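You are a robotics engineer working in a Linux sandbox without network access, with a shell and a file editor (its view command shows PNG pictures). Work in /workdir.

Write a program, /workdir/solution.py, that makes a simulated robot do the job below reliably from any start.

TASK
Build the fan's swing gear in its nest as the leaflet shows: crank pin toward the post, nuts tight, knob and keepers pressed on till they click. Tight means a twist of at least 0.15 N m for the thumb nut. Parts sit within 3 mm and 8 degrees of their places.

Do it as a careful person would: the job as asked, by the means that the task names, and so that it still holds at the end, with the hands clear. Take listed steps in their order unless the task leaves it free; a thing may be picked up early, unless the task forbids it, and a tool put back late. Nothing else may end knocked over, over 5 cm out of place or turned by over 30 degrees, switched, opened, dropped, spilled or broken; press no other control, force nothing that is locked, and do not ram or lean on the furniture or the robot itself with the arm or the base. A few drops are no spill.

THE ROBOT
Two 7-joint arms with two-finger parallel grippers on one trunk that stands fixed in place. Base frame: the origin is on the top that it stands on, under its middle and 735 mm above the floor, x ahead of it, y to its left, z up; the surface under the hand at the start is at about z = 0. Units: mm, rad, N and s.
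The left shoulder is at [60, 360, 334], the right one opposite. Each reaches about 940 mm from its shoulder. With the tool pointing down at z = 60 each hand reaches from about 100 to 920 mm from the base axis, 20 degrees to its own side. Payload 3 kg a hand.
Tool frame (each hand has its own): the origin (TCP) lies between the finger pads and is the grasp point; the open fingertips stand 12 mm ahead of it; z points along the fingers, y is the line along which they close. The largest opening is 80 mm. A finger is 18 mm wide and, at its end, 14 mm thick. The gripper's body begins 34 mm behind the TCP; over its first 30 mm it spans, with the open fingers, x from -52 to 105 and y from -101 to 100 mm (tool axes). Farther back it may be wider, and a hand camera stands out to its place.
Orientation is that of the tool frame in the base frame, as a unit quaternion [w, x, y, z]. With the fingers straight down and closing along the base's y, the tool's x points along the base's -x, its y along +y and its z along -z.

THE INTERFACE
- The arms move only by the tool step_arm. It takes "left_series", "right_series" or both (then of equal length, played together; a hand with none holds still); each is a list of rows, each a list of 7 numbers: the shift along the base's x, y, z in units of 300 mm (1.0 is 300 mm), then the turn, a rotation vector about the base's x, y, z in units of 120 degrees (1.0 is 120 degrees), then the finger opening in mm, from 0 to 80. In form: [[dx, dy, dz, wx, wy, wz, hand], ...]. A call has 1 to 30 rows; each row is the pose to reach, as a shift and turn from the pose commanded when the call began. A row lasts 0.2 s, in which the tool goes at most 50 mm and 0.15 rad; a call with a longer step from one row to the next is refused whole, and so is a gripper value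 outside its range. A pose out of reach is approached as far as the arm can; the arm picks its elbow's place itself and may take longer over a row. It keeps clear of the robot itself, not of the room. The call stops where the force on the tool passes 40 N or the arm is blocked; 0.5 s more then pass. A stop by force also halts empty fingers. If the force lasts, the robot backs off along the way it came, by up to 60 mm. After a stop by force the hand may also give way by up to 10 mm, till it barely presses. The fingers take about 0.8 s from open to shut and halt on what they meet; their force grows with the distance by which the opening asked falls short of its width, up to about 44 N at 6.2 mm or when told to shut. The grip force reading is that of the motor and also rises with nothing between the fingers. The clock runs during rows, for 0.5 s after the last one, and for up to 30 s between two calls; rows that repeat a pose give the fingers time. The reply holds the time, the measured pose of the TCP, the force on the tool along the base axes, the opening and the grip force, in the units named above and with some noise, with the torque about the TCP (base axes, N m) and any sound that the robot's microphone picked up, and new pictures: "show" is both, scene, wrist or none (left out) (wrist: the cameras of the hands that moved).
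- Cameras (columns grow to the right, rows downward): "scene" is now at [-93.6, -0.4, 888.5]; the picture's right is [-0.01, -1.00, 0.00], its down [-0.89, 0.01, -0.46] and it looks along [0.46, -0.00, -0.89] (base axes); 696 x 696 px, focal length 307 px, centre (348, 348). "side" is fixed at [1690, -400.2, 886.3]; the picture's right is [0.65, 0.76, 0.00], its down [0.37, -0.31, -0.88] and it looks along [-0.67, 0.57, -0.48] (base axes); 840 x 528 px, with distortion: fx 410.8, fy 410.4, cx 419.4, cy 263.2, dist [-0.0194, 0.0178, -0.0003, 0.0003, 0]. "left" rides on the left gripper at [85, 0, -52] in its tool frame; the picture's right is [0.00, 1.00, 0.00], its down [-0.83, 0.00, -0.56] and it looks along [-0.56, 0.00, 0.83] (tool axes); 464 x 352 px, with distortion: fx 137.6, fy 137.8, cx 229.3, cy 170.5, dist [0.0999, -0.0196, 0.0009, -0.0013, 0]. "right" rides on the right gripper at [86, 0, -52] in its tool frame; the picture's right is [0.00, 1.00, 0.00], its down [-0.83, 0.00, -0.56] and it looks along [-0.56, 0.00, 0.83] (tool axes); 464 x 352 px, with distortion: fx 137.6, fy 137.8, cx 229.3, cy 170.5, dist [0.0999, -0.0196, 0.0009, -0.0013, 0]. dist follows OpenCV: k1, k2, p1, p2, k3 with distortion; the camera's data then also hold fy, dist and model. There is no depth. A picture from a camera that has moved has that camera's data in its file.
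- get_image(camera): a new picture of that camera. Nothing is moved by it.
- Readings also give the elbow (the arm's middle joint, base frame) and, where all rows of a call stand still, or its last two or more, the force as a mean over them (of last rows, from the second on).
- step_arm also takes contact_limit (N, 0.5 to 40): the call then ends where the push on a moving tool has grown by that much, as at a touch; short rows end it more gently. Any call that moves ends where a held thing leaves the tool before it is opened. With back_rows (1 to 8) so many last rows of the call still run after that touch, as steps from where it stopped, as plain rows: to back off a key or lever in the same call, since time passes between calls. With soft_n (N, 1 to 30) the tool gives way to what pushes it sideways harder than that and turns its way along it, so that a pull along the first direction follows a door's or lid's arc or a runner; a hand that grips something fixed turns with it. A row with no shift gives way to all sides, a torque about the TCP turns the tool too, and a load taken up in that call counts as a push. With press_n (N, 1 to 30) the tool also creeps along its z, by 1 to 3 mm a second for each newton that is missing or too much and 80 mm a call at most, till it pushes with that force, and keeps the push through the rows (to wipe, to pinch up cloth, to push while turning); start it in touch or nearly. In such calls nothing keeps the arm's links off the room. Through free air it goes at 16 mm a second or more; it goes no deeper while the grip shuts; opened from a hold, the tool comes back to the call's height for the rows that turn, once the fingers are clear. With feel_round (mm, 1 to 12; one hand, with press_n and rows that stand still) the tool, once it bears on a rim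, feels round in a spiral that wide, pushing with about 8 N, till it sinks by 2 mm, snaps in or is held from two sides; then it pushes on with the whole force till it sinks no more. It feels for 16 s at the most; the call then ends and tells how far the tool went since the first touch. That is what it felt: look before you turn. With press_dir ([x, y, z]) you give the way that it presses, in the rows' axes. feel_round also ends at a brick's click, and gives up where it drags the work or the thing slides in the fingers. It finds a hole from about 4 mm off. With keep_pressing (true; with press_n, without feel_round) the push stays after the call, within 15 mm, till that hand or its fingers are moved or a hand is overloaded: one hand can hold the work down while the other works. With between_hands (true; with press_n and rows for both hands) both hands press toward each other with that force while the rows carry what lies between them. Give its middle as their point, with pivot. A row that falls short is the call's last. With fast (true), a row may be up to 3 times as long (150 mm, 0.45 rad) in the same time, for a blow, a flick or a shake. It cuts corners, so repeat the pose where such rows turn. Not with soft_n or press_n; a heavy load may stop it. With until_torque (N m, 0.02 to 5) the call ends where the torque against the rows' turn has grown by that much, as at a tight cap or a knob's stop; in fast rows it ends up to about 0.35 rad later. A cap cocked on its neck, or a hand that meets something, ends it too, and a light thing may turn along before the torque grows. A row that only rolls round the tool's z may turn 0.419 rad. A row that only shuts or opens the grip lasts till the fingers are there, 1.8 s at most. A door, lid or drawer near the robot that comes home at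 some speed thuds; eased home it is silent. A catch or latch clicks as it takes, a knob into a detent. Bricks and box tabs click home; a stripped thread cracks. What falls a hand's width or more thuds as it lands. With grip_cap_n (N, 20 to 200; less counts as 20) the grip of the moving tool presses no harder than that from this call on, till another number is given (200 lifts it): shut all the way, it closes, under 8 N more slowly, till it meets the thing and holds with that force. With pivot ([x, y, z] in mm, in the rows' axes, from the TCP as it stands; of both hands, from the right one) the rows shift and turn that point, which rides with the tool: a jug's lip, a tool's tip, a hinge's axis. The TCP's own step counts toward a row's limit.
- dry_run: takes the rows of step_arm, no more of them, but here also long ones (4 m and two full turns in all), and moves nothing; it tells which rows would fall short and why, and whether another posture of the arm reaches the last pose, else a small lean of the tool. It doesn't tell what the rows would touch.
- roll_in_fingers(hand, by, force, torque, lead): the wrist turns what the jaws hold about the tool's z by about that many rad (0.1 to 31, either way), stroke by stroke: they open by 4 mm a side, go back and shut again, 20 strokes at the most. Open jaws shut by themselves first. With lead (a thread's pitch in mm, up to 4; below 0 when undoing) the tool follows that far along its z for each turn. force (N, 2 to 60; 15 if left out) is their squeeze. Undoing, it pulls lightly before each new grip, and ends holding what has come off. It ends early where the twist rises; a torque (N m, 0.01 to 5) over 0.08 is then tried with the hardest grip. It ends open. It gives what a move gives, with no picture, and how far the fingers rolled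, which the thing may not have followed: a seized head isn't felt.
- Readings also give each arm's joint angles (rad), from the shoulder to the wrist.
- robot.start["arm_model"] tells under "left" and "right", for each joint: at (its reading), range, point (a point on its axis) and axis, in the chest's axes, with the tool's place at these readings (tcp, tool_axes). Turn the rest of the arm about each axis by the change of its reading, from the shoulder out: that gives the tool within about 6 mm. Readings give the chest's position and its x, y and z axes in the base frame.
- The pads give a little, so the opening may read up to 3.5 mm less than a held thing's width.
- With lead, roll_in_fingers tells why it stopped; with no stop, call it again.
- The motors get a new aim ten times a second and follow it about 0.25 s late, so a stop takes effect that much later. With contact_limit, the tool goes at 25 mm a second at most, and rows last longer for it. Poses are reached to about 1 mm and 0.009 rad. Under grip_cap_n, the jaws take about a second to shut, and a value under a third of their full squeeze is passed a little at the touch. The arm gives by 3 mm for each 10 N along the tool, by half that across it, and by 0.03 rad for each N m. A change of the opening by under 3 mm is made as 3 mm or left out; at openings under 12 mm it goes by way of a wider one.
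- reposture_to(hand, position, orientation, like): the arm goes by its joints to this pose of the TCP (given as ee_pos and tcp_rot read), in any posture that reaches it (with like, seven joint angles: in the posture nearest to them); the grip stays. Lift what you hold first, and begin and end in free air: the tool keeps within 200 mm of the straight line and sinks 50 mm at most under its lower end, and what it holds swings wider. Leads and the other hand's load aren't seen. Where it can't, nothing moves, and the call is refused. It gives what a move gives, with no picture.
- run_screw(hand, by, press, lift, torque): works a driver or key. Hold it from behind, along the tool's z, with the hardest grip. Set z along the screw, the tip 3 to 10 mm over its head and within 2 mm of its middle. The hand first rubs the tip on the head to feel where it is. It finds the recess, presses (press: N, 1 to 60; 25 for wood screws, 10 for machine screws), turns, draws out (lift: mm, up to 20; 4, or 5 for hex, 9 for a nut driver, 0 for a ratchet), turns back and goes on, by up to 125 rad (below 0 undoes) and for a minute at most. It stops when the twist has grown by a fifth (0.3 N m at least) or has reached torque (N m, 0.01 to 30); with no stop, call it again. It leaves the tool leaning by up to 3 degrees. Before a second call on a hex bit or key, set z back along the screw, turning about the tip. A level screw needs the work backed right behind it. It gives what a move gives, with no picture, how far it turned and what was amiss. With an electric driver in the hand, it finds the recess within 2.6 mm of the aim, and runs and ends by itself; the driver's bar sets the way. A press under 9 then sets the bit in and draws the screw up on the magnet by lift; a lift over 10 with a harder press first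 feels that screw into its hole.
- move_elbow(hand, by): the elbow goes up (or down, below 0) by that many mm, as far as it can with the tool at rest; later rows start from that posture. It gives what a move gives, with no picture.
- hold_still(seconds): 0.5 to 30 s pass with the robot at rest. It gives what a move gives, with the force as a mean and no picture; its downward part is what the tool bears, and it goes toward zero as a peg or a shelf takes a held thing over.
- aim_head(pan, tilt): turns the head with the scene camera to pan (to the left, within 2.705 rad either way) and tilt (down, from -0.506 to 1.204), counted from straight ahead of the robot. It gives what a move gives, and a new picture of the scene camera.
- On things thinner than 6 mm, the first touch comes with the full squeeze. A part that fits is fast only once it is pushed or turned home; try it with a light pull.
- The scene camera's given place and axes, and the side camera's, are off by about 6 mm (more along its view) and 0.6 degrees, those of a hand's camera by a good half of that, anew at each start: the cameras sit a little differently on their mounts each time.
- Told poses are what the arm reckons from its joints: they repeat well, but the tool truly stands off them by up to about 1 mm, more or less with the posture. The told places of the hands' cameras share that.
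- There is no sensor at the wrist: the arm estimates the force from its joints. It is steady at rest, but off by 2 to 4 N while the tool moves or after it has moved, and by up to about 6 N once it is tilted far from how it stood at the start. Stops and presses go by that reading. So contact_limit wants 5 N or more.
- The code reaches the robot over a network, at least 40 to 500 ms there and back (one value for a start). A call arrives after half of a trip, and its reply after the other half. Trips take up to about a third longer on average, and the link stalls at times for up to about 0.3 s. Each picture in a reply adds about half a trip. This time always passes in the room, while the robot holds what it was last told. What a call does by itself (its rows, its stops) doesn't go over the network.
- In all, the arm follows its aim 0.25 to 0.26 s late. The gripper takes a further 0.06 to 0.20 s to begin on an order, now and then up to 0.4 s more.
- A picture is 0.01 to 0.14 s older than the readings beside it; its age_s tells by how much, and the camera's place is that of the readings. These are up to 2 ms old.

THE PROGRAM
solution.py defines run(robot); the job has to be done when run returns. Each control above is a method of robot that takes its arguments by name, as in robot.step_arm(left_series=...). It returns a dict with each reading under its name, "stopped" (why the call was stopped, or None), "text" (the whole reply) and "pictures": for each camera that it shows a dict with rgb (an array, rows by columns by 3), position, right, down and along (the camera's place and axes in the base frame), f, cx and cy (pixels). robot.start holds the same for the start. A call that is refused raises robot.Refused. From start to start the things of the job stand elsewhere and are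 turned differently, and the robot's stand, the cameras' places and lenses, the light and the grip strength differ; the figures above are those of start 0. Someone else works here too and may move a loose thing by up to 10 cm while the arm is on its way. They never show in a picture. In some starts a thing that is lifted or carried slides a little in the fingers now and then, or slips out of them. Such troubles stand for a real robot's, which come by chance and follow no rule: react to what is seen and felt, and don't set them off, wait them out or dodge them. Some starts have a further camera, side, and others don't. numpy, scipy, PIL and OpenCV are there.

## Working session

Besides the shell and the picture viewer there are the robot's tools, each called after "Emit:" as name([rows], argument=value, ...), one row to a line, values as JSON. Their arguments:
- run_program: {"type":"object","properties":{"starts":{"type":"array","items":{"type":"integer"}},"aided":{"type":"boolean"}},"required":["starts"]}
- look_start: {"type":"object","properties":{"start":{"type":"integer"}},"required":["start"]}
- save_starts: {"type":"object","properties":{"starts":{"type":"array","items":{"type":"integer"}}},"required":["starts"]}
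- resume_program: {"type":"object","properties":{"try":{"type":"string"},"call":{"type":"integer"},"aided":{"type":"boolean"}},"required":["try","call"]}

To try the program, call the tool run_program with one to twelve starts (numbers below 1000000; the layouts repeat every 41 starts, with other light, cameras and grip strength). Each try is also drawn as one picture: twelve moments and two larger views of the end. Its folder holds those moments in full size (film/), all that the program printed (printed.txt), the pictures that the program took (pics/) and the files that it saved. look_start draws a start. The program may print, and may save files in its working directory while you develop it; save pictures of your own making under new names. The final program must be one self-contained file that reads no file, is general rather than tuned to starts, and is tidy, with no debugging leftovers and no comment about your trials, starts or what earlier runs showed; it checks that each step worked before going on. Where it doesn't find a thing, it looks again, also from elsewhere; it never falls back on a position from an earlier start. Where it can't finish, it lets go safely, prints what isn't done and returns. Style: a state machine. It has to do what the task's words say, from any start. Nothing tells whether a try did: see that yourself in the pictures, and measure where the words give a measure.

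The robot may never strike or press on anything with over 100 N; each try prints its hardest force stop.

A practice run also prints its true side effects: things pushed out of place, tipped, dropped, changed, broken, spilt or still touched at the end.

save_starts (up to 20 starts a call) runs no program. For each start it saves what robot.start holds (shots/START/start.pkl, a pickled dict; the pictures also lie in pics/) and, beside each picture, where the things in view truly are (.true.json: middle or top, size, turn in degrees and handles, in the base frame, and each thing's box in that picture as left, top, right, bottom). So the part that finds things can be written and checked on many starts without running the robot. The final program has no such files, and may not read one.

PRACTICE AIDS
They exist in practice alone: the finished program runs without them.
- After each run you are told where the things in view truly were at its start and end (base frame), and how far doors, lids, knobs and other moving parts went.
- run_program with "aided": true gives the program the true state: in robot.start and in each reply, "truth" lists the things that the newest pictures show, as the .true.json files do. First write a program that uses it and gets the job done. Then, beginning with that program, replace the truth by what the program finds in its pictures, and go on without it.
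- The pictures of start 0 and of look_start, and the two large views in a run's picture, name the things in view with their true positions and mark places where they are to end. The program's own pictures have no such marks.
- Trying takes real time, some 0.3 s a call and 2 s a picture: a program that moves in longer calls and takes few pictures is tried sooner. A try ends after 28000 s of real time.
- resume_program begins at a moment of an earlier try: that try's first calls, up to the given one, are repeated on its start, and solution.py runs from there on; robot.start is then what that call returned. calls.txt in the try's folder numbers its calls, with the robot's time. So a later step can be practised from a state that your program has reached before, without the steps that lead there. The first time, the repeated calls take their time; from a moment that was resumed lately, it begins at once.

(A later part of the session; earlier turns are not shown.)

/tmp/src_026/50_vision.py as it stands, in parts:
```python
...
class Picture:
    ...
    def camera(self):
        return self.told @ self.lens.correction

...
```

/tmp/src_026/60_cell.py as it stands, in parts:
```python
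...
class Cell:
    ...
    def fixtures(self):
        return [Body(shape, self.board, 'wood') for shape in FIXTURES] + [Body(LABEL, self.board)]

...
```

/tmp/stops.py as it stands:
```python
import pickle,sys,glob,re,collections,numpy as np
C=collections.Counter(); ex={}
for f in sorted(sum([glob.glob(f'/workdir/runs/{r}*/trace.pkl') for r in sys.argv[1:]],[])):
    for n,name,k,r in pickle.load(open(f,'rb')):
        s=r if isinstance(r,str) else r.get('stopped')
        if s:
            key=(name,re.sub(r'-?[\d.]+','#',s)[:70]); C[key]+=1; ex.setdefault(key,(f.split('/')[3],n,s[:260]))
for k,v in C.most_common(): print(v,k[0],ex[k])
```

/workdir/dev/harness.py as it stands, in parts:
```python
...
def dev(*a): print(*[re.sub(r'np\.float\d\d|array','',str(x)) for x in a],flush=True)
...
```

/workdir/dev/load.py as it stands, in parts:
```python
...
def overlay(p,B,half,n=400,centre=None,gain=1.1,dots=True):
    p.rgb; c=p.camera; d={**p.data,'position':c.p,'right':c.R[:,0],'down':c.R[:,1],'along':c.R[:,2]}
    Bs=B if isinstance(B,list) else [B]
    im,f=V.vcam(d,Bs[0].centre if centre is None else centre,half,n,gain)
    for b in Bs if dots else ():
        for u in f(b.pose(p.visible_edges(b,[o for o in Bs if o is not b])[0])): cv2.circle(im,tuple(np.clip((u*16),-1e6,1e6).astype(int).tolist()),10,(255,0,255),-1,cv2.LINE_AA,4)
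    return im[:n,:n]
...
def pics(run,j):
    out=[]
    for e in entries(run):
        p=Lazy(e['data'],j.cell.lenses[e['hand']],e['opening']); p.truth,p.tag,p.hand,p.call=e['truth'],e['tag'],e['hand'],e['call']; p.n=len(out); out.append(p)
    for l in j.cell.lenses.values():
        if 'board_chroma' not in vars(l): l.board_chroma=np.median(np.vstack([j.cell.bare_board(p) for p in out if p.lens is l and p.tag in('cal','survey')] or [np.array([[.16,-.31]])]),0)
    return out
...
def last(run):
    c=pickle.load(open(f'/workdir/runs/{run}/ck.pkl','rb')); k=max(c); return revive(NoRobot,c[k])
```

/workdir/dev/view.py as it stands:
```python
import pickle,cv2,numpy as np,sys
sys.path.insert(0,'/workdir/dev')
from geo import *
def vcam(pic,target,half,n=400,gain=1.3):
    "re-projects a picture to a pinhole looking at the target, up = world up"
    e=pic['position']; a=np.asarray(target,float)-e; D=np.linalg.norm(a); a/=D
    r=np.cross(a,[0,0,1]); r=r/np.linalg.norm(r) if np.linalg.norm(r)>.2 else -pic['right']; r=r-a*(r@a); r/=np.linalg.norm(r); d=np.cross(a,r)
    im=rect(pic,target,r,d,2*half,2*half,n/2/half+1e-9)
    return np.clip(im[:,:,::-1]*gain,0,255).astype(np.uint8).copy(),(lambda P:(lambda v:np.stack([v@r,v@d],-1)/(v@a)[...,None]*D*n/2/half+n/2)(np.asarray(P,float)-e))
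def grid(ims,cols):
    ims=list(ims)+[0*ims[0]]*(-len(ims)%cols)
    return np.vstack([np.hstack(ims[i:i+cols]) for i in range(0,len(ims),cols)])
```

Emit:
run_program(starts=[0,1,2,3,5,7], aided=true)

```text
start 0: the program ran to its end; ended at 577 s after 289 calls; force stops 0; side effects: none; picture: runs/027_start0/film.png
truly, at the start (base frame, mm): worm shaft middle [294.0, 220.0, 26.0], turned -90.0 degrees; clutch spindle middle [270.0, 300.0, 44.0], turned -90.0 degrees; idler gear middle [428.0, 297.0, 23.0], turned 142.0 degrees; crank gear middle [338.0, 314.0, 44.0], turned -12.0 degrees; worm gear middle [417.0, 244.0, 20.0], turned 165.0 degrees; gear case lid middle [430.0, -175.0, 23.0], turned -90.0 degrees; swing link middle [335.0, -150.0, 23.0], turned -90.0 degrees; thumb nut middle [259.0, -103.0, 19.0], turned -156.0 degrees; thumb nut middle [140.0, -249.0, 7.0], turned 85.0 degrees; pull knob middle [204.0, -385.0, 9.0], turned 158.0 degrees; link keeper middle [477.0, -273.0, 18.0], turned -108.0 degrees; link keeper middle [331.0, -378.0, 6.0], turned -165.0 degrees; swing gear leaflet middle [632.0, 50.0, 133.0], turned -90.0 degrees; gear case middle [360.0, 32.0, 45.0], turned -90.0 degrees; swing gear board middle [360.0, 50.0, 14.0], turned -90.0 degrees
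truly, at the end (base frame, mm): worm shaft middle [354.0, 101.0, 33.0], turned -90.0 degrees; clutch spindle middle [270.0, 300.0, 44.0], turned -90.0 degrees; idler gear middle [428.0, 297.0, 23.0], turned 142.0 degrees; crank gear middle [338.0, 314.0, 44.0], turned -12.0 degrees; worm gear middle [417.0, 244.0, 20.0], turned 165.0 degrees; clutch spring middle [202.0, -199.0, 17.0], turned 65.0 degrees; gear case lid middle [430.0, -175.0, 23.0], turned -90.0 degrees; swing link middle [335.0, -150.0, 23.0], turned -90.0 degrees; thumb nut middle [259.0, -103.0, 19.0], turned -156.0 degrees; thumb nut middle [140.0, -249.0, 7.0], turned 85.0 degrees; pull knob middle [204.0, -385.0, 9.0], turned 158.0 degrees; link keeper middle [477.0, -273.0, 18.0], turned -108.0 degrees; link keeper middle [331.0, -378.0, 6.0], turned -165.0 degrees
step 1 t 577 cpu 147 ['1 dropped on purpose', '1 no grip on the idler axle', '1 no grip on the idler axle', '1 no grip on the idler axle', '1 no grip on the idler axle', '1 no grip on the idler axle', '1 no grip on the idler axle', '1 no grip on the idler axle']

start 1: the program ran to its end; ended at 668 s after 318 calls; force stops 0; side effects: none; picture: runs/027_start1/film.png
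truly, at the start (base frame, mm): worm shaft middle [294.0, 120.0, 26.0], turned -90.0 degrees; clutch spindle middle [270.0, 200.0, 44.0], turned -90.0 degrees; idler gear middle [405.0, 319.0, 23.0], turned 19.0 degrees; crank gear middle [361.0, 212.0, 44.0], turned -36.0 degrees; worm gear middle [499.0, 28.0, 20.0], turned -34.0 degrees; gear case lid middle [430.0, -275.0, 23.0], turned -90.0 degrees; swing link middle [335.0, -250.0, 23.0], turned -90.0 degrees; thumb nut middle [238.0, -245.0, 19.0], turned -55.0 degrees; pull knob middle [189.0, -345.0, 9.0], turned 80.0 degrees; link keeper middle [363.0, -436.0, 18.0], turned 50.0 degrees; link keeper middle [416.0, -363.0, 18.0], turned 66.0 degrees; swing gear leaflet middle [632.0, -50.0, 133.0], turned -90.0 degrees; gear case middle [360.0, -68.0, 45.0], turned -90.0 degrees; swing gear board middle [360.0, -50.0, 14.0], turned -90.0 degrees
truly, at the end (base frame, mm): worm shaft middle [354.0, 1.0, 33.0], turned -90.0 degrees; clutch spindle middle [361.0, -18.0, 47.0], turned -90.0 degrees; idler axle middle [361.0, -44.0, 35.0], turned 60.0 degrees; idler gear middle [405.0, 319.0, 23.0], turned 19.0 degrees; crank gear middle [361.0, 212.0, 44.0], turned -36.0 degrees; clutch spring middle [101.0, -177.0, 5.0], turned -139.0 degrees; gear case lid middle [430.0, -275.0, 23.0], turned -90.0 degrees; swing link middle [335.0, -250.0, 23.0], turned -90.0 degrees; thumb nut middle [238.0, -245.0, 19.0], turned -55.0 degrees; thumb nut middle [201.0, -479.0, 9.0], turned -6.0 degrees; pull knob middle [189.0, -345.0, 9.0], turned 80.0 degrees; link keeper middle [363.0, -436.0, 18.0], turned 50.0 degrees; gear case middle [360.0, -68.0, 45.0], turned -90.0 degrees; swing gear board middle [360.0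, -50.0, 14.0], turned -90.0 degrees; swing gear leaflet middle [632.0, -50.0, 133.0], turned -90.0 degrees
step 3 t 667 cpu 109 ['1 dropped on purpose', '2 dropped on purpose']

start 2: the program ran to its end; ended at 1134 s after 453 calls; force stops 1, the hardest at 40 N; side effects: none; picture: runs/027_start2/film.png
truly, at the start (base frame, mm): worm shaft middle [294.0, 220.0, 26.0], turned -90.0 degrees; clutch spindle middle [270.0, 300.0, 44.0], turned -90.0 degrees; idler gear middle [312.0, 381.0, 23.0], turned 56.0 degrees; crank gear middle [374.0, 417.0, 44.0], turned 178.0 degrees; worm gear middle [460.0, 112.0, 20.0], turned -115.0 degrees; gear case lid middle [437.0, -215.0, 23.0], turned -100.0 degrees; swing link middle [335.0, -150.0, 23.0], turned -90.0 degrees; thumb nut middle [299.0, -178.0, 19.0], turned -117.0 degrees; thumb nut middle [134.0, -216.0, 7.0], turned -6.0 degrees; pull knob middle [249.0, -337.0, 21.0], turned 39.0 degrees; link keeper middle [413.0, -361.0, 18.0], turned -166.0 degrees; link keeper middle [440.0, -315.0, 18.0], turned 27.0 degrees; swing gear leaflet middle [632.0, 50.0, 133.0], turned -90.0 degrees; gear case middle [360.0, 32.0, 45.0], turned -90.0 degrees; swing gear board middle [360.0, 50.0, 14.0], turned -90.0 degrees
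truly, at the end (base frame, mm): worm shaft middle [354.0, 101.0, 33.0], turned -90.0 degrees; clutch spindle middle [288.0, 288.0, 18.0], turned 23.0 degrees; idler gear middle [312.0, 381.0, 23.0], turned 56.0 degrees; crank gear middle [374.0, 417.0, 44.0], turned 178.0 degrees; worm gear middle [460.0, 112.0, 20.0], turned -115.0 degrees; gear case lid middle [437.0, -215.0, 23.0], turned -100.0 degrees; swing link middle [335.0, -150.0, 23.0], turned -90.0 degrees; thumb nut middle [299.0, -178.0, 19.0], turned -117.0 degrees; thumb nut middle [134.0, -216.0, 7.0], turned -6.0 degrees; pull knob middle [249.0, -337.0, 21.0], turned 39.0 degrees
step 2 t 1134 cpu 259 ['1 dropped on purpose', '1 the fingers do not hold the idler axle', '2 dropped on purpose', '2 the fingers do not hold the clutch spindle', '2 the fingers do not hold the clutch spindle', '2 the fingers do not hold the clutch spindle', '2 the fingers do not hold the clutch spindle', '2 the fingers do not hold the clutch spindle']

start 3: the program ran to its end; ended at 976 s after 475 calls; force stops 1, the hardest at 40 N; side effects: none; picture: runs/027_start3/film.png
truly, at the start (base frame, mm): worm shaft middle [294.0, 220.0, 26.0], turned -90.0 degrees; clutch spindle middle [270.0, 300.0, 44.0], turned -90.0 degrees; idler gear middle [318.0, 417.0, 23.0], turned -174.0 degrees; crank gear middle [463.0, 345.0, 44.0], turned -14.0 degrees; worm gear middle [414.0, -83.0, 20.0], turned -154.0 degrees; gear case lid middle [435.0, -239.0, 23.0], turned 78.0 degrees; swing link middle [335.0, -150.0, 23.0], turned -90.0 degrees; thumb nut middle [212.0, -133.0, 19.0], turned 38.0 degrees; thumb nut middle [192.0, -261.0, 11.0], turned 148.0 degrees; pull knob middle [241.0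, -353.0, 21.0], turned 69.0 degrees; link keeper middle [415.0, -362.0, 18.0], turned -178.0 degrees; link keeper middle [423.0, -331.0, 18.0], turned 97.0 degrees; swing gear leaflet middle [632.0, 50.0, 133.0], turned -90.0 degrees; gear case middle [360.0, 32.0, 45.0], turned -90.0 degrees; swing gear board middle [360.0, 50.0, 14.0], turned -90.0 degrees
truly, at the end (base frame, mm): worm shaft middle [354.0, 100.0, 33.0], turned -90.0 degrees; clutch spindle middle [469.0, 10.0, 18.0], turned -83.0 degrees; idler gear middle [318.0, 417.0, 23.0], turned -174.0 degrees; crank gear middle [463.0, 345.0, 44.0], turned -14.0 degrees; worm gear middle [414.0, -83.0, 20.0], turned -154.0 degrees; clutch spring middle [281.0, -304.0, 17.0], turned 33.0 degrees; gear case lid middle [435.0, -239.0, 23.0], turned 78.0 degrees; swing link middle [335.0, -150.0, 23.0], turned -90.0 degrees; thumb nut middle [212.0, -133.0, 19.0], turned 38.0 degrees; thumb nut middle [192.0, -261.0, 11.0], turned 150.0 degrees; pull knob middle [241.0, -353.0, 21.0], turned 69.0 degrees; link keeper middle [415.0, -362.0, 18.0], turned -178.0 degrees
step 2 t 976 cpu 200 ['1 dropped on purpose', '1 the fingers do not hold the idler axle', '2 dropped on purpose', 'gave up']

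start 5: the program ran to its end; ended at 1879 s after 1004 calls; force stops 0; side effects: none; picture: runs/027_start5/film.png
truly, at the start (base frame, mm): worm shaft middle [294.0, 220.0, 26.0], turned -90.0 degrees; clutch spindle middle [270.0, 300.0, 44.0], turned -90.0 degrees; idler gear middle [495.0, 351.0, 23.0], turned -116.0 degrees; crank gear middle [323.0, 329.0, 44.0], turned -113.0 degrees; worm gear middle [482.0, 144.0, 20.0], turned 64.0 degrees; gear case lid middle [455.0, -177.0, 23.0], turned 75.0 degrees; swing link middle [335.0, -150.0, 23.0], turned -90.0 degrees; thumb nut middle [153.0, -77.0, 7.0], turned -1.0 degrees; thumb nut middle [279.0, -277.0, 19.0], turned -15.0 degrees; pull knob middle [164.0, -237.0, 9.0], turned -10.0 degrees; link keeper middle [404.0, -368.0, 18.0], turned -141.0 degrees; link keeper middle [376.0, -291.0, 18.0], turned 150.0 degrees; swing gear leaflet middle [634.0, 38.0, 133.0], turned -90.0 degrees
truly, at the end (base frame, mm): worm shaft middle [353.0, 101.0, 33.0], turned -90.0 degrees; clutch spindle middle [347.0, 55.0, 30.0], turned 167.0 degrees; idler gear middle [495.0, 351.0, 23.0], turned -116.0 degrees; crank gear middle [323.0, 329.0, 44.0], turned -113.0 degrees; worm gear middle [482.0, 144.0, 20.0], turned 64.0 degrees; gear case lid middle [455.0, -177.0, 23.0], turned 75.0 degrees; swing link middle [335.0, -150.0, 23.0], turned -90.0 degrees; thumb nut middle [153.0, -77.0, 7.0], turned -1.0 degrees; thumb nut middle [279.0, -277.0, 19.0], turned -15.0 degrees; pull knob middle [164.0, -237.0, 9.0], turned -10.0 degrees; link keeper middle [404.0, -368.0, 18.0], turned -141.0 degrees; link keeper middle [376.0, -291.0, 18.0], turned 150.0 degrees
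step 2 t 1879 cpu 332 ['1 dropped on purpose', '1 the fingers do not hold the idler axle', '2 dropped on purpose', '2 the clutch spindle does not go in', '2 the fingers do not hold the clutch spindle', 'e clutch spindle is not in its seat', 'e clutch spindle is not in its seat', 'gave up']

start 7: the program ran to its end; ended at 811 s after 378 calls; force stops 1, the hardest at 40 N; side effects: none; picture: runs/027_start7/film.png
truly, at the start (base frame, mm): worm shaft middle [294.0, 220.0, 26.0], turned -90.0 degrees; clutch spindle middle [270.0, 300.0, 44.0], turned -90.0 degrees; idler gear middle [360.0, 358.0, 23.0], turned 158.0 degrees; crank gear middle [447.0, 409.0, 44.0], turned -88.0 degrees; worm gear middle [444.0, -75.0, 20.0], turned -130.0 degrees; gear case lid middle [442.0, -210.0, 23.0], turned 12.0 degrees; swing link middle [335.0, -150.0, 23.0], turned -90.0 degrees; thumb nut middle [214.0, -189.0, 19.0], turned -153.0 degrees; thumb nut middle [276.0, -361.0, 19.0], turned -111.0 degrees; pull knob middle [176.0, -283.0, 9.0], turned -154.0 degrees; link keeper middle [420.0, -307.0, 18.0], turned -4.0 degrees; link keeper middle [343.0, -363.0, 18.0], turned -103.0 degrees; swing gear leaflet middle [632.0, 50.0, 133.0], turned -90.0 degrees; gear case middle [360.0, 32.0, 45.0], turned -90.0 degrees; swing gear board middle [360.0, 50.0, 14.0], turned -90.0 degrees
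truly, at the end (base frame, mm): worm shaft middle [354.0, 101.0, 33.0], turned -90.0 degrees; clutch spindle middle [360.0, 82.0, 47.0], turned -13.0 degrees; idler axle middle [360.0, 56.0, 35.0], turned 115.0 degrees; idler gear middle [360.0, 358.0, 23.0], turned 158.0 degrees; crank gear middle [413.0, 394.0, 28.0], turned -74.0 degrees; worm gear middle [444.0, -75.0, 20.0], turned -130.0 degrees; clutch spring middle [299.0, -317.0, 17.0], turned 13.0 degrees; gear case lid middle [442.0, -210.0, 23.0], turned 12.0 degrees; swing link middle [335.0, -150.0, 23.0], turned -90.0 degrees; thumb nut middle [214.0, -189.0, 19.0], turned -153.0 degrees; thumb nut middle [276.0, -361.0, 19.0], turned -111.0 degrees; pull knob middle [176.0, -283.0, 9.0], turned -154.0 degrees; gear case middle [360.0, 32.0, 45.0], turned -90.0 degrees; swing gear board middle [360.0, 50.0, 14.0], turned -90.0 degrees; swing gear leaflet middle [632.0, 50.0, 133.0], turned -90.0 degrees
step 3 t 810 cpu 141 ['1 dropped on purpose', '1 the fingers met something on the way down', '1 the fingers met something on the way down', '1 the left arm did not get through: stopped in row', '1 the left arm did not get through: stopped in row', '2 dropped on purpose']
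```

```bash
cd /workdir; cat > /tmp/d.sh <<'EOF'
#!/bin/bash
# compact log from the first DROP on
sed -n '/DROP/,$p' /workdir/runs/$1/dev.txt | grep -vE "sighting|inspect|^\[|SOUND" | sed -E 's/\(\(\[/[/g; s/\]\)/]/g; s/ +/ /g' | cut -c1-${3:-190} | head -${2:-60}
EOF
chmod +x /tmp/d.sh; for s in 1 7; do echo == $s; /tmp/d.sh 027_start$s 70; done; echo == 0;  /tmp/d.sh 027_start0 4
```

```text
== 1
 DROP idler axle [341.89 61.88 135.52] yaw 40 lean 10
 TROUBLE 1 dropped on purpose
 fit idler axle [359.12 73.45 15.5 ] [-0.8 -0.6 0. ] 127 [3.17 0.78 0.8 ] [[359., 74., 15.], -53.0, 90)]
 plan 3.56 False right [350.54 67.05 24.83] yaw 37 lean 0 -> [458.75 160.3 25.03] yaw -0 lean 0
 near [-0.2 2.48 0.1 ] [-0. -0. 2.45] 0.59 [359.42 75.28 14.63] [[359., 74., 15.], -53.0, 90)]
 touched [ 0.77 0.58 -0.23] [0.1 1.8 1.4]
 backed [ 0.87 0.68 -0.23] [0.1 1.8 1.4]
 width 4.6 [0. 2. 1.4] [ 0.87 0.68 -0.23]
 in hand TRUE [[ 1.41, -0.12, -0.51], (-51.0, 90))]
 fit idler axle [468.45 161.61 15.15] [ 1. -0. 0.] -90 [3.34 0.78 0.83] [[468., 162., 15.], -90.0, 90)]
 plan 8.4 True right [453.51 161.64 27.67] yaw -0 lean -30 -> [359.91 -30.83 49.07] yaw 90 lean 60
 near [1.46 0.25 0.3 ] [-0. 0. -0.45] 0.56 [469.91 161.7 14.83] [[468., 162., 15.], -90.0, 90)]
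 touched [ 0.63 0.95 -0.67] [1.7 2.4 2.9]
 backed [ 0.73 0.95 -0.67] [1.7 2.4 2.9]
 width 4.6 [1.8 2.2 2.8] [ 0.73 0.85 -0.67]
 in hand TRUE [[ 1.21, -0.49, -1.25], (-90.0, 90))]
 in hand TRUE [[ 1.45, -0.88, -1.75], (60.0, 180))]
 case [ 0.04 -0.04 -0.73] 0.8 error [ -0.1 -0.15 -17.48] [-0.18 0.07 -0. ]
 short by 7.79 [0.01 0.22] [0.1 1. 5.5]
 felt, short by -0.61 [-0.29 0.62] [-0.7 1.6 4.1] ["right joints allow a turn about the tool's z of: [2.793, -3.665]", 'the right tool went since the first touch: [-0.2, 0.5, -8.1]', 'stoppe
 near seat [ 0.19 -0.02 0.82] [-0.23 -0.19 -0. ] 0.89 TRUE [[-0. , -0. , 1.6], (60.0, 180))]
 plan 0.34 True right [269.35 199.81 59.83] yaw 40 lean 0 -> [359.88 -17.97 62.83] yaw 50 lean 0
 near [0.93 0.37 0.16] [0. 0. 0.] 0.89 [270.28 200.18 43.49] [[270., 200., 44.], -90.0, 0)]
 width 7.8 [-0.3 2.6 1.8] [0.62 0.52 0.21]
 in hand TRUE [[-0.11, 0.07, -0.96], (-90.0, 0))]
 DROP clutch spindle [299.02 121.69 148.08] yaw 40 lean -10
 TROUBLE 2 dropped on purpose
 fit clutch spindle [273.19 98.56 17.65] [-0.74 -0.67 -0.1 ] 78 [1.32 0.64 0.63] [[273., 99., 18.], -45.0, 95)]
 plan 3.78 False right [265.68 91.72 25.41] yaw 42 lean 2 -> [460.06 160.3 27.96] yaw -0 lean 7
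 near [ 0.92 -0.88 -0.19] [-0. -0. -0.7] 0.61 [273.85 97.96 17.73] [[273., 99., 18.], -45.0, 95)]
 touched [ 0.04 0.18 -0.32] [-1.3 1.6 2.3]
 backed [ 0.14 0.38 -0.32] [-1. 1.8 1.4]
 width 6.5 [-0.7 1.6 1.5] [ 0.14 0.38 -0.32]
 in hand TRUE [[-0.74, -0.32, -0.26], (-44.0, 95))]
 fit clutch spindle [469.08 156.18 17.52] [-0.99 0.09 -0.1 ] 30 [1.33 0.64 0.61] [[470., 156., 18.], -71.0, 95)]
 plan 6.97 True right [455.91 157.37 27.67] yaw -5 lean -28 -> [365.35 -8.46 58.56] yaw 60 lean 67
 near [-0.01 0.74 -0.2 ] [0. 0. 1.32] 0.8 [469.02 156.2 17.72] [[470., 156., 18.], -71.0, 95)]
 touched [-0.52 0.11 0.12] [-0.2 1.9 0.4]
 backed [-0.52 0.11 0.12] [-0.1 1.9 0.1]
 width 6.3 [-0.3 1.9 0.9] [-0.62 0.21 0.32]
 in hand TRUE [[-1.1 , -0.42, -0.39], (-77.0, 95))]
 in hand TRUE [[-0.82, 0.32, -0.34], (-100.0, 0))]
 case [ 0.31 -0.16 -0.56] 0.77 error [ 0.13 0.64 -17.9 ] [0.04 0.23 0.08]
 in hand TRUE [[-0.88, -0.86, -0.57], (-100.0, 0))]
 case [-0.07 0.06 -0.53] 0.78 error [ 0.15 -0.57 -12.85] [-0.05 -0.24 0.08]
 in hand TRUE [[-0.66, 0.18, -0.24], (-100.0, 0))]
 case [ 0.19 -0.02 -0.48] 0.77 error [ 0.06 0.57 -12.71] [0.04 0.24 0.06]
 short by 9.58 [-0.27 0.28] [-0.1 2. 2.7]
 felt, short by 0.88 [ 0.93 -2.02] [-2. 4.4 3.7] ["right joints allow a turn about the tool's z of: [2.967, -4.189]", 'the right tool went since the first touch: [0.7, -2.2, -0.6]', 'stopped
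 near seat [ 0.25 -0.41 0.57] [-0.05 0.66 -0. ] 0.68 TRUE [[ 0.9 , -0.05, 1.19], (-90.0, 0))]
== 7
 DROP idler axle [325.31 189.72 135.89] yaw 40 lean 10
 TROUBLE 1 dropped on purpose
 fit idler axle [340.22 202.07 15.37] [-0.77 -0.64 -0. ] 130 [3.15 0.77 0.78] [[340., 202., 15.], -50.0, 90)]
 plan 6.03 False right [328.95 192.63 24.57] yaw 40 lean -0 -> [375.7 200.47 24.77] yaw -0 lean 0
 near [-0. 2.2 0.07] [-0. -0. 2.69] 0.6 [340.82 203.59 14.34] [[340., 202., 15.], -50.0, 90)]
 touched [-0.9 -0.43 11.26] [ 0.8 -2.3 0. ]
 backed [-0.8 -0.43 11.26] [-1.1 -2.9 0.5]
 TROUBLE 1 the fingers met something on the way down
 fit idler axle [340.46 201.98 15.38] [0.76 0.64 0. ] 130 [3.02 0.73 0.74] [[340., 202., 15.], -50.0, 90)]
 plan 6.73 False right [329.22 192.51 24.57] yaw -140 lean 0 -> [375.7 200.47 24.77] yaw 180 lean 0
 near [-0.77 -0.15 0.04] [-0. 0. 0.39] 0.65 [339.61 201.93 14.31] [[340., 202., 15.], -50.0, 90)]
 touched [ 0.57 0.22 14.89] [ 2.4 -0.9 0.7]
 backed [-0.13 0.02 14.39] [ 2.9 -1. 0.2]
 TROUBLE 1 the fingers met something on the way down
 fit idler axle [340.31 201.91 15.31] [-0.77 -0.64 0. ] 130 [3.06 0.72 0.76] [[340., 202., 15.], -50.0, 90)]
 plan 6.87 False left [329.05 192.46 24.57] yaw 40 lean 0 -> [455.7 270.47 24.77] yaw -0 lean 0
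 TROUBLE 1 the left arm did not get through: stopped in row 3 (left hand): the force on the tool passed its limit at 40 N (the readings are from after the stop); the commanded pose is now th
 fit idler axle [340.5 201.89 15.52] [0.76 0.65 0. ] 130 [3.07 0.72 0.78] [[340., 202., 15.], -50.0, 90)]
 plan 7.23 False left [329.27 192.41 24.57] yaw -140 lean -0 -> [375.7 200.47 24.77] yaw 180 lean 0
 TROUBLE 1 the left arm did not get through: stopped in row 3 (left hand): the force on the tool changed by as much as was asked; the commanded pose now lies on the row's line, as far along 
 fit idler axle [340.44 202.14 15.7 ] [0.77 0.64 0. ] 130 [3.05 0.77 0.76] [[340., 202., 15.], -50.0, 90)]
 plan 10.71 True left [355.48 214.79 27.42] yaw 40 lean 45 -> [366.97 67.86 53.52] yaw -120 lean -45
 near [-0.13 0.72 -0.05] [ 0. -0. -0.11] 0.8 [340.33 202.83 14.22] [[340., 202., 15.], -50.0, 90)]
 touched [-0.09 0.15 -0.37] [ 1. 0.3 -0.3]
 backed [-0.19 0.15 -0.37] [ 0.8 0.2 -0.3]
 width 4.4 [ 1.2 0. -0.8] [-0.19 0.15 -0.37]
 in hand TRUE [[ 0.46, -0.12, -0.21], (-49.0, 90))]
 in hand TRUE [[0.82, 0.42, 0.29], (111.0, 0))]
 case [ 0.09 -0.35 0.38] 0.5 error [ -0.03 -0.76 -16.52] [ 0.24 0.02 -0.28]
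 in hand TRUE [[ 0.33, 0.51, -0.35], (110.0, 1))]
 case [-0.11 -0.53 0.07] 0.54 error [ -0.07 -0.06 -13.02] [-0.2 0.04 0.13]
 short by 8.77 [ 0.05 -0.01] [ 1.1 -0.3 0.1]
 felt, short by 0.07 [-2.65 0.59] [ 2.3 -1.1 0.8] ["left joints allow a turn about the tool's z of: [0.873, -4.712]", 'the left tool went since the first touch: [-2.8, 0.6, -1.0]', 'stops so
 near seat [-0.26 0.64 -0.17] [-0.57 0.52 -0. ] 0.87 TRUE [[-0.26, 0.15, 1.03], (115.0, 0))]
 plan 0.85 True right [270.4 300.47 59.57] yaw 40 lean 0 -> [360.4 82.47 62.57] yaw 40 lean 0
 near [0.23 0. 0.08] [0. 0. 0.] 0.74 [270.63 300.47 43.15] [[270., 300., 44.], -90.0, 0)]
 width 7.8 [ 0.9 -1.1 -0.5] [-0.53 0.03 0.25]
 in hand TRUE [[ 0.49, -0.17, -0.71], (-90.0, 0))]
 DROP clutch spindle [255.22 265.23 147.91] yaw 40 lean -10
 TROUBLE 2 dropped on purpose
 fit clutch spindle [228.43 243.62 18.47] [-0.79 -0.61 -0.1 ] 73 [1.36 0.73 0.49] [[228., 243., 18.], -48.0, 95)]
 plan 5.93 False right [221.49 238.3 26.69] yaw 37 lean 17 -> [382.56 210.47 29.1 ] yaw -0 lean 22
 near [ 0.02 -0.32 -0.07] [-0. -0. 0.03] 0.56 [228.46 243.28 17.58] [[228., 243., 18.], -48.0, 95)]
 touched [-0.62 0.54 -0.12] [ 1. -3.3 0.1]
 backed [-0.42 -0.16 -0.22] [ 1.2 -2.4 -0.5]
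 width 6.7 [ 1.1 -2.4 -0.3] [-0.42 -0.16 -0.22]
 in hand TRUE [[0.03, 0.13, 0.2 ], (-49.0, 95))]
 fit clutch spindle [389.79 212.75 17.78] [-1. -0.03 -0.1 ] 37 [1.19 0.62 0.55] [[390., 213., 18.], -87.0, 95)]
 plan 7.21 True right [376.57 212.41 27.41] yaw 1 lean -28 -> [360.4 93.44 58.3 ] yaw 90 lean 68
 near [ 0.33 -0.17 -0.07] [-0. 0. -0.1] 0.69 [390.12 212.64 17.59] [[390., 213., 18.], -87.0, 95)]
 touched [-0.2 0.28 -0.44] [ 3.1 -1.5 0.5]
 backed [-0.2 0.18 -0.44] [ 3.1 -1.6 0.6]
 width 6.7 [ 3.1 -2.4 1. ] [-0.1 0.08 -0.44]
 in hand TRUE [[-0.29, 0.32, -0.19], (-88.0, 95))]
 in hand TRUE [[ 1.45, -0.47, 2.18], (-13.0, 6))]
 case [-0.69 0.46 -1.15] 0.59 error [ -0.81 0.25 -18.6 ] [-0.22 -0.04 0.03]
 in hand TRUE [[ 0.73, -0.38, 2.4 ], (-13.0, 6))]
 case [-0.74 0.5 -1.03] 0.61 error [ 0.04 0.65 -13.21] [ 0.28 -0.02 -0. ]
 in hand TRUE [[ 0.54, -0.49, 2.23], (-13.0, 6))]
 case [-0.78 0.2 -1.15] 0.61 error [ 0.09 -0.43 -13.43] [ 0.3 -0.03 0.03]
 short by 10.03 [-0.27 0.28] [ 2.5 -1.4 -1.3]
 felt, short by 0.93 [-0.07 1.98] [-0.1 -2.1 0.2] ["right joints allow a turn about the tool's z of: [2.793, -3.491]", 'the right tool went since the first touch: [0.0, 1.7, -9.0]', 'stops s
 near seat [0.95 0.03 2.37] [-1.49 0.1 0. ] 0.45 TRUE [[ 0.42, -0.68, 2.1 ], (-13.0, 0))]
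== 0
 DROP idler axle [311.28 239.58 135.74] yaw 120 lean -10
 TROUBLE 1 dropped on purpose
 fit idler axle [310.31 218.76 15.45] [ 0.09 -1. -0. ] 5 [3.29 0.81 0.78] [[310., 219., 15.], 5.0, 90)]
 TROUBLE 1 no grip on the idler axle
```

```bash
cd /workdir && for s in 2 3; do echo == $s; /tmp/d.sh 027_start$s 100 150 | grep -vE "backed|in hand|case \["; done
```

```text
== 2
 DROP idler axle [319.37 147.74 135.62] yaw 40 lean -10
 TROUBLE 1 dropped on purpose
 fit idler axle [301.43 132.24 15.01] [0.76 0.65 0. ] -49 [3.17 0.79 0.78] [[302., 132., 15.], -49.0, 90)]
 plan 5.37 False right [308.89 139.98 28.61] yaw 41 lean -0 -> [379.14 191.71 28.57] yaw 180 lean -0
 near [ 0.68 -0.53 0.01] [-0. 0. 1.03] 0.56 [301.88 131.98 14.69] [[302., 132., 15.], -49.0, 90)]
 touched [-0.3 0.45 -1.32] [-0.6 -1.8 -0.5]
 width 0.0 [-0.2 -2.3 1.1] [-0.2 0.35 0.48]
 TROUBLE 1 the fingers do not hold the idler axle
 fit idler axle [302.48 130.74 14.68] [0.76 0.65 0. ] -49 [3.19 0.8 0.77] [[303., 131., 15.], -49.0, 90)]
 plan 6.82 False left [311.2 138.23 26.07] yaw -139 lean -7 -> [268.34 -49.69 26.25] yaw -0 lean -7
 near [-0.17 -0.16 0.06] [-0. 0. -0.4] 0.67 [302.4 130.47 14.74] [[303., 131., 15.], -49.0, 90)]
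 touched [-0.07 0.2 -0.73] [-0.2 1.6 0.4]
 width 4.3 [-0.5 1.5 1.4] [ 0.03 0.1 -0.73]
 fit idler axle [279.28 -50.84 15.01] [-1. -0.01 -0. ] -90 [3.34 0.62 0.6 ] [[279., -50., 15.], 90.0, 90)]
 plan 8.66 True right [263.84 -50.95 27.39] yaw -180 lean 52 -> [359.84 69.02 49.72] yaw -90 lean -38
 near [-1.8 0.25 0. ] [ 0. -0. 0.23] 0.74 [277.48 -50.67 14.68] [[279., -50., 15.], 90.0, 90)]
 touched [ 0.46 0.84 -1.49] [-0.5 -2.7 0.7]
 width 4.3 [-0.5 -2.7 0.5] [ 0.46 0.84 -1.49]
 short by 0.51 [ 0.21 -0.86] [ 0.6 -2. 2.1]
 near seat [ 0.28 -0.15 -0.27] [ 0.58 -0.02 0. ] 0.89 TRUE [[ 0.74, -0.73, 0.77], (-101.0, 180))]
 plan 0.88 True right [269.84 300.31 59.97] yaw 40 lean 0 -> [359.84 82.31 62.97] yaw 40 lean 0
 near [0.7 0.48 0.06] [0. 0. 0.] 0.72 [270.54 300.79 43.53] [[270., 300., 44.], -90.0, 0)]
 width 7.7 [ 0.5 -1.6 0.5] [ 0.06 0.21 -0.23]
 DROP clutch spindle [264.34 262.91 147.39] yaw 40 lean 10
 TROUBLE 2 dropped on purpose
 fit clutch spindle [290.1 284.39 17.47] [ 0.77 0.62 -0.1 ] -177 [1.33 0.67 0.48] [[290., 284., 18.], -47.0, 95)]
 plan 6.45 False right [299.95 289.66 33.03] yaw -143 lean -5 -> [380.34 206.81 35.37] yaw -0 lean 0
 near [ 0.58 -0.24 -0.04] [0. 0. 0.44] 0.73 [290.53 284.33 18.02] [[290., 284., 18.], -47.0, 95)]
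 touched [ 0.76 0.12 -1.49] [ 0.6 -3.3 3.2]
 width 0.0 [ 1.3 -0.9 -0.9] [ 0.86 0.22 -1.49]
 TROUBLE 2 the fingers do not hold the clutch spindle
 fit clutch spindle [290.81 283.51 17.77] [ 0.76 0.65 -0.1 ] -104 [1.37 0.7 0.43] [[291., 283., 18.], -47.0, 95)]
 plan 7.05 False left [300.5 289.08 33.03] yaw -141 lean -5 -> [460.34 276.81 35.37] yaw -0 lean 0
 near [-0.29 0.59 -0.05] [-0. -0. -0.33] 0.75 [290.64 283.96 18.01] [[291., 283., 18.], -47.0, 95)]
 touched [ 0.55 -0.58 -0.38] [-2. 2. -0.3]
 width 0.0 [-1.2 3.1 -1. ] [ 0.25 -0.08 -0.38]
 TROUBLE 2 the fingers do not hold the clutch spindle
 fit clutch spindle [288.48 286.76 17.3 ] [ 0.77 0.63 -0.1 ] -177 [1.38 0.7 0.46] [[288., 286., 18.], -38.0, 95)]
 plan 8.48 False right [298.32 292.05 33.03] yaw -143 lean -5 -> [380.34 206.81 35.37] yaw -0 lean 0
 near [ 0.9 -0.83 -0.08] [-0. -0. 0.78] 0.72 [289.11 286.26 17.99] [[288., 286., 18.], -38.0, 95)]
 touched [ 0.82 -0.09 -1.56] [ 1.9 -2.2 -0.4]
 width 0.0 [ 2.1 -2.6 -1.7] [ 1.02 -0.09 -1.46]
 TROUBLE 2 the fingers do not hold the clutch spindle
 fit clutch spindle [289.54 285.23 17.28] [ 0.73 0.68 -0.1 ] -101 [1.38 0.72 0.49] [[289., 285., 18.], -40.0, 95)]
 plan 9.11 False left [298.98 291.2 33.03] yaw -139 lean -5 -> [460.34 276.81 35.37] yaw -0 lean 0
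 near [-0.33 0.64 -0.12] [ 0. 0. -0.53] 0.73 [289.41 285.66 17.94] [[289., 285., 18.], -40.0, 95)]
 touched [ 0.29 -0.15 -0.31] [-0.9 1.9 0.6]
 width 0.0 [-0.5 1.9 1. ] [ 0.29 -0.15 -0.21]
 TROUBLE 2 the fingers do not hold the clutch spindle
 fit clutch spindle [288.18 286.43 17.17] [ 0.7 0.71 -0.1 ] -170 [1.38 0.7 0.44] [[288., 286., 18.], -23.0, 95)]
 plan 10.52 False right [297.37 292.79 33.03] yaw -137 lean -5 -> [380.34 206.81 35.37] yaw -0 lean 0
 near [ 0.71 -0.48 -0.08] [-0. -0. 0.85] 0.72 [288.57 286.27 17.98] [[288., 286., 18.], -23.0, 95)]
 touched [ 0.44 0.43 -1.55] [ 0.6 -1.5 1.1]
 width 0.0 [ 2. -1.1 -1.4] [ 0.34 0.13 -1.05]
 TROUBLE 2 the fingers do not hold the clutch spindle
 fit clutch spindle [288.37 286.48 16.85] [ 0.62 0.78 -0.1 ] -164 [1.38 0.71 0.45] [[289., 286., 18.], -17.0, 95)]
 plan 11.18 False left [296.84 293.77 33.03] yaw -131 lean -5 -> [460.34 286.81 35.37] yaw -0 lean 0
 near [ 0.09 0.02 -0.11] [-0. -0. -0.32] 0.66 [288.6 286.39 17.95] [[289., 286., 18.], -17.0, 95)]
 touched [ 0.49 -0.44 -0.52] [ 0.4 0.9 -1.5]
 width 0.0 [ 1.3 2.1 -0.1] [ 0.69 -0.44 -0.32]
 TROUBLE 2 the fingers do not hold the clutch spindle
 fit clutch spindle [288.69 286.31 16.26] [ 0.56 0.82 -0.1 ] -160 [1.26 0.66 0.52] [[290., 286., 18.], -13.0, 95)]
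 plan 12.52 False right [296.62 294.18 33.03] yaw -126 lean -5 -> [380.34 206.81 35.37] yaw -0 lean 0
 near [ 1.24 -0.58 -0.07] [-0. -0. 0.78] 0.66 [289.58 285.97 18. ] [[290., 286., 18.], -13.0, 95)]
 touched [ 0.6 0.25 -1.47] [ 2.2 -3. 2.2]
 width 0.0 [ 1.5 -1.5 2.4] [ 0.3 0.35 -1.97]
 TROUBLE 2 the fingers do not hold the clutch spindle
 fit clutch spindle [286.97 287.4 16.47] [ 0.51 0.85 -0.1 ] -157 [1.37 0.67 0.53] [[288., 287., 18.], 126.0, 95)]
 plan 13.0 False right [292.53 293.31 34.7 ] yaw -123 lean 23 -> [383.53 206.01 36.54] yaw 0 lean 30
 near [-0.61 -0.63 -0.06] [ 0. 0. -1.22] 0.47 [286.92 286.42 18.01] [[288., 287., 18.], 126.0, 95)]
 touched [-0.31 -0.12 -1.24] [ 0.4 -1. 2.2]
 width 0.0 [ 1.9 -2.1 6.4] [ 0.69 0.58 -0.04]
 TROUBLE 2 the fingers do not hold the clutch spindle
 TROUBLE gave up
Not done: clutch spindle, idler gear, crank gear, worm gear, clutch spring, lid, thumb nut, thumb nut, link, pull knob, keeper, keeper
== 3
 DROP idler axle [296.05 219.78 136.3 ] yaw 40 lean 10
 TROUBLE 1 dropped on purpose
 fit idler axle [312.4 231.15 14.96] [0.8 0.6 0. ] -53 [3.2 0.81 0.79] [[311., 232., 15.], -53.0, 90)]
 plan 6.66 False right [304.46 223.9 28.93] yaw -143 lean 0 -> [379.66 210.94 28.9 ] yaw 180 lean -0
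 near [-1.12 -1.43 0.03] [-0. -0. 0.61] 0.92 [311.16 229.88 15.03] [[311., 232., 15.], -53.0, 90)]
 touched [ 0. 0.35 -0.86] [-1.5 -0.8 4.3]
 width 0.0 [-0.8 -1. 3.9] [ 0.2 0.45 -0.26]
 TROUBLE 1 the fingers do not hold the idler axle
 fit idler axle [307.05 238.28 14.67] [0.79 0.61 0. ] 128 [3.37 0.77 0.73] [[306., 239., 15.], 127.0, 90)]
 plan 6.86 False right [296.77 230.37 27.8 ] yaw 38 lean -23 -> [377.39 209.54 28.03] yaw -0 lean -23
 near [-0.07 1.91 0.2 ] [-0. -0. -2.39] 0.6 [307.46 239.54 15.2 ] [[306., 239., 15.], 127.0, 90)]
 touched [ 0.04 0.24 -1.6 ] [-2.2 -0.5 1.9]
 width 4.3 [-2.3 -0.6 2.1] [ 0.14 0.34 -1.3 ]
 fit idler axle [389.46 210.14 14.99] [-1. 0. 0.] -90 [3.17 0.72 0.83] [[389., 212., 15.], 90.0, 90)]
 plan 8.87 True right [404.4 210.12 28.14] yaw 180 lean -30 -> [360.28 68.7 49.54] yaw 90 lean 60
 near [-1.34 -0.25 0.25] [-0. 0. -2.64] 0.71 [388.15 210.78 15.25] [[389., 212., 15.], 90.0, 90)]
 touched [ 0.13 0.53 -1.39] [-0.5 -0.3 2.8]
 width 4.7 [-0.4 -0.1 2.2] [ 0.13 0.63 -1.39]
 short by 7.57 [0.76 0.01] [-0.9 -1. 1.2]
 felt, short by -5.53 [ 0.36 -2.49] [-0.7 -1.1 2.7] ["right joints allow a turn about the tool's z of: [2.793, -3.665]", 'the right tool went since th
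 near seat [ 0.47 -1.46 0.17] [ 0.48 -0.04 -0. ] 0.88 TRUE [[-0.33, -0.23, 1.21], (-60.0, 0))]
 plan 0.64 True right [270.42 299.61 60.3 ] yaw 40 lean 0 -> [360.29 81.56 63.3 ] yaw 50 lean 0
 near [ 0.61 -0.42 0.01] [0. 0. 0.] 0.82 [271.03 299.19 43.81] [[270., 300., 44.], -90.0, 0)]
 width 7.8 [-1.6 0.8 0.7] [-0.13 0.01 -0.41]
 DROP clutch spindle [331.79 179.12 147.31] yaw 40 lean -10
 TROUBLE 2 dropped on purpose
 fit clutch spindle [305.39 156.57 17.62] [-0.76 -0.64 -0.1 ] 75 [1.37 0.71 0.63] [[305., 158., 18.], -47.0, 95)]
 plan 3.44 False right [297.6 150.06 25.88] yaw 40 lean 2 -> [450.91 109.5 28.43] yaw -0 lean 7
 near [ 0.64 0.73 -0.04] [ 0. 0. -0.59] 0.6 [305.82 157.55 18.35] [[305., 158., 18.], -47.0, 95)]
 touched [ 0.43 0.47 -1.14] [-1.4 -0.7 0.8]
 width 7.0 [-1.4 -0.9 0.5] [ 0.53 0.47 -1.14]
 fit clutch spindle [459.43 110.02 17.73] [-0.99 -0.03 -0.1 ] -34 [1.38 0.71 0.59] [[459., 112., 18.], -87.0, 95)]
 plan 3.53 False right [449.28 109.71 25.88] yaw 2 lean 2 -> [460.86 9.5 28.43] yaw -0 lean 7
 near [-0.1 -0.22 -0.18] [-0. 0. -1.44] 0.64 [459.32 110.59 18.21] [[459., 112., 18.], -87.0, 95)]
 touched [-0.06 0.87 -1. ] [-0.9 -0.7 1.9]
 width 6.6 [-0.9 -1.3 1.7] [-0.06 0.87 -1. ]
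 fit clutch spindle [469.47 5.83 17.25] [-0.99 0.05 -0.1 ] 33 [1.52 0.74 0.72] [[469., 7., 18.], -86.0, 95)]
 plan 3.52 False right [459.33 6.37 25.88] yaw -3 lean 2 -> [460.86 9.5 28.43] yaw -0 lean 7
 near [ 0.03 -0.09 -0.01] [-0. 0. 0.15] 0.65 [469.49 5.66 18.38] [[469., 7., 18.], -86.0, 95)]
 touched [-0.15 0.43 -1.47] [-1.8 -0.1 2.5]
 width 6.6 [-1.8 -0.4 2.7] [-0.15 0.33 -1.57]
 fit clutch spindle [469.29 9.19 17.86] [-1. 0. -0.1] 144 [1.46 0.74 0.71] [[469., 10., 18.], -83.0, 95)]
 plan 3.51 False right [459.14 9.22 25.88] yaw -0 lean 2 -> [460.86 9.5 28.43] yaw -0 lean 7
 near [ 0.25 0.56 -0.06] [ 0. -0. 0.12] 0.7 [469.55 9.68 18.32] [[469., 10., 18.], -83.0, 95)]
 touched [-0.29 0.31 -1.42] [-2. -0.1 3.3]
 width 6.6 [-1.8 -0.3 2.8] [-0.29 0.21 -1.42]
 fit clutch spindle [469.47 9.59 17.04] [-1. 0. -0.1] 180 [1.49 0.73 0.7 ] [[469., 10., 18.], -83.0, 95)]
 plan 3.51 False right [459.31 9.61 25.85] yaw -0 lean 2 -> [460.86 9.5 28.43] yaw -0 lean 7
 near [ 0.19 -0.45 -0.06] [-0. 0. -0.49] 0.7 [469.66 9.42 18.31] [[469., 10., 18.], -83.0, 95)]
 touched [ 0.2 0.18 -1.19] [-2.1 -0.7 1.7]
 width 6.6 [-2.4 -0.1 1.8] [ 0.3 0.18 -1.19]
 fit clutch spindle [469.17 8.77 17.52] [-1. -0.01 -0.1 ] -35 [1.42 0.71 0.75] [[469., 10., 18.], -83.0, 95)]
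 plan 3.51 False right [459.02 8.62 25.88] yaw 1 lean 2 -> [460.86 9.5 28.43] yaw -0 lean 7
 near [ 0.28 0.1 -0.09] [ 0. -0. -0.92] 0.65 [469.45 9.38 18.3 ] [[469., 10., 18.], -83.0, 95)]
 touched [-0.1 0.51 -1.49] [-2.3 -1.4 2.7]
 width 6.6 [-1.3 -1.4 0.7] [ 0. 0.41 -1.49]
 fit clutch spindle [469.39 9.38 17.34] [-1. 0.01 -0.1 ] 35 [1.45 0.73 0.7 ] [[469., 10., 18.], -83.0, 95)]
 plan 3.51 False right [459.23 9.44 25.88] yaw -0 lean 2 -> [460.86 9.5 28.43] yaw -0 lean 7
 near [ 0.44 0.76 -0.06] [-0. -0. 1.13] 0.66 [469.83 9.52 18.33] [[469., 10., 18.], -83.0, 95)]
 touched [-0.48 0.23 -1.42] [-1.8 -0.2 1.2]
 width 6.6 [-1.7 -0.7 1.2] [-0.48 0.23 -1.42]
 fit clutch spindle [469.24 9.42 17.62] [-1. -0. -0.1] -180 [1.49 0.73 0.75] [[469., 11., 18.], -84.0, 95)]
 plan 3.51 False right [459.08 9.41 25.85] yaw 0 lean 2 -> [460.86 9.5 28.43] yaw -0 lean 7
 near [ 0.1 0.92 -0.05] [ 0. -0. 0.52] 0.69 [469.35 10.05 18.32] [[469., 11., 18.], -84.0, 95)]
 touched [-0.18 0.25 -1.4 ] [-1.2 0. 1.8]
 width 6.6 [-1.3 0. 1.6] [-0.08 0.25 -1.4 ]
 fit clutch spindle [469.47 9.13 17.67] [-1. 0.01 -0.1 ] 35 [1.51 0.73 0.71] [[469., 10., 18.], -83.0, 95)]
 TROUBLE gave up
Not done: clutch spindle, idler gear, crank gear, worm gear, clutch spring, lid, thumb nut, thumb nut, link, pull knob, keeper, keeper
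```

```bash
cd /workdir && /tmp/d.sh 027_start5 64 170 | grep -vE "backed|case \[|touched" | tail -42; python3 /tmp/stops.py 027 | cut -c1-200 | grep -i "40 N"; cat > /tmp/g1.py <<'EOF'
exec(open('/workdir/dev/load.py').read())
j=last('027_start7'); P=pics('027_start7',j); c=j.cell
B=c.fixtures()[1]
sel=[p for p in P if p.tag.startswith('1 survey') and np.linalg.norm(p.camera.p-B.centre)<130][:6]
ims=[overlay(p,B,55,400) for p in sel]
cv2.imwrite('/tmp/o.png',np.vstack([np.hstack(ims[:3]),np.hstack(ims[3:6])])[...,::-1])
EOF
python3 /tmp/g1.py
```

```text
 near [-0.27 1.16 0.03] [-0. 0. -0.72] 0.82 [215.95 299.66 14.91] [[217., 299., 15.], -129.0, 90)]
 width 0.0 [ 1.8 -1. 4.6] [ 0.55 -0.23 0.61]
 TROUBLE 1 the fingers do not hold the idler axle
 fit idler axle [223.72 308.38 14.5 ] [-0.78 0.62 0. ] -129 [2.87 0.63 0.6 ] [[225., 309., 15.], 51.0, 90)]
 plan 6.5 False right [216.53 314.1 27.1 ] yaw 141 lean -15 -> [380.66 209.98 27.3 ] yaw 180 lean -15
 near [-0.26 1.44 0.02] [-0. 0. -0.39] 0.81 [223.54 309.93 14.9 ] [[225., 309., 15.], 51.0, 90)]
 width 4.3 [1.7 0.7 2. ] [ 0.51 0. -1.02]
 in hand TRUE [[ 2.49, 0.19, -0.58], (51.0, 90))]
 fit idler axle [391.7 212.06 14.91] [-1. -0. 0.] 90 [3.31 0.83 0.84] [[392., 212., 15.], 90.0, 90)]
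 plan 10.3 True right [373.52 212.01 28.11] yaw 0 lean -30 -> [359.75 69.23 52.66] yaw 90 lean 60
 near [ 1.35 -0.32 0.31] [-0. 0. -0.2] 0.49 [393.05 211.8 15.19] [[392., 212., 15.], 90.0, 90)]
 width 4.6 [-0.1 -0.1 1.6] [-0.07 -0.02 -1.62]
 in hand TRUE [[0.95, 0.54, 0.03], (89.0, 90))]
 in hand TRUE [[ 1.76, -0.12, 0.57], (164.0, 0))]
 in hand TRUE [[ 1.59, -0.2 , 0.26], (164.0, 0))]
 in hand TRUE [[ 1.92, -0.29, 0.05], (164.0, 0))]
 short by 0.23 [ 0.14 -0.04] [ 0.2 -3.9 5.7]
 near seat [ 0.23 -0.97 0.94] [ 0.16 -0.08 -0. ] 0.97 TRUE [[ 0.55, -0.52, 1.78], (164.0, 0))]
 plan 0.68 True right [269.91 300.06 60.18] yaw 40 lean 0 -> [359.75 82. 63.18] yaw 50 lean 0
 near [0.51 0.76 0.05] [0. 0. 0.] 0.69 [270.41 300.82 43.73] [[270., 300., 44.], -90.0, 0)]
 width 7.7 [1.2 0.6 1.1] [ 0.29 -0.02 -0.53]
 in hand TRUE [[ 0.88, -0.14, -0.07], (-90.0, 0))]
 DROP clutch spindle [306.53 207.31 147.25] yaw 40 lean -10
 TROUBLE 2 dropped on purpose
 fit clutch spindle [278.22 186.08 18.32] [-0.76 -0.64 -0.1 ] 4 [1.24 0.69 0.47] [[279., 186., 18.], -48.0, 95)]
 plan 3.49 False right [270.43 179.56 25.76] yaw 40 lean 2 -> [380.44 189.98 28.31] yaw -0 lean 7
 near [ 1.53 -1.83 -0.07] [-0. -0. -1.54] 0.51 [279.22 184.9 18.2 ] [[279., 186., 18.], -48.0, 95)]
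 width 6.7 [0.3 0.4 2.2] [ 0.44 0.01 -0.89]
 in hand TRUE [[-0.7 , -0.19, -0.18], (-47.0, 94))]
 fit clutch spindle [388.38 198.59 17.98] [-0.99 -0.09 -0.14] -175 [1.36 0.68 0.62] [[389., 198., 18.], -87.0, 95)]
 plan 8.23 True right [374.92 198.35 31.86] yaw 4 lean -30 -> [361.36 96.38 58.26] yaw 90 lean 67
 near [-2.01 0.69 -0.45] [0. 0. 1.46] 0.53 [386.45 198.49 18.68] [[389., 198., 18.], -87.0, 95)]
 width 6.0 [0.7 0.1 1.4] [-0.1 0.3 -0.61]
 in hand TRUE [[-2.21, -1.05, 2.26], (-88.0, 95))]
 in hand TRUE [[-0.52, -2.64, 2.9 ], (36.0, 3))]
 in hand TRUE [[-0.39, -2.03, 2.76], (36.0, 3))]
 short by 12.22 [ 0.42 -0.11] [ 2.1 -0.7 1.4]
 felt, short by 9.32 [-1.48 -0.01] [ 3.3 -0.8 8.1] ["right joints allow a turn about the tool's z of: [2.793, -3.491]", 'the right tool went since the first touch: [-1.9,
 TROUBLE 2 the clutch spindle does not go in
 in hand TRUE [[ 2.48, -2.62, 1.35], (39.0, 3))]
 in hand TRUE [[ 1.75, -2.33, 1.24], (39.0, 4))]
 in hand TRUE [[ 1.88, -2.04, 1.78], (39.0, 4))]
2 step_arm ('027_start2', 193, 'stopped in row 1 (right hand): the force on the tool passed its limit at 40 N (the readings are from after the stop); the commanded pose is now the measured one')
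1 step_arm ('027_start7', 228, 'stopped in row 3 (left hand): the force on the tool passed its limit at 40 N (the readings are from after the stop); the commanded pose is now the measured one')
```

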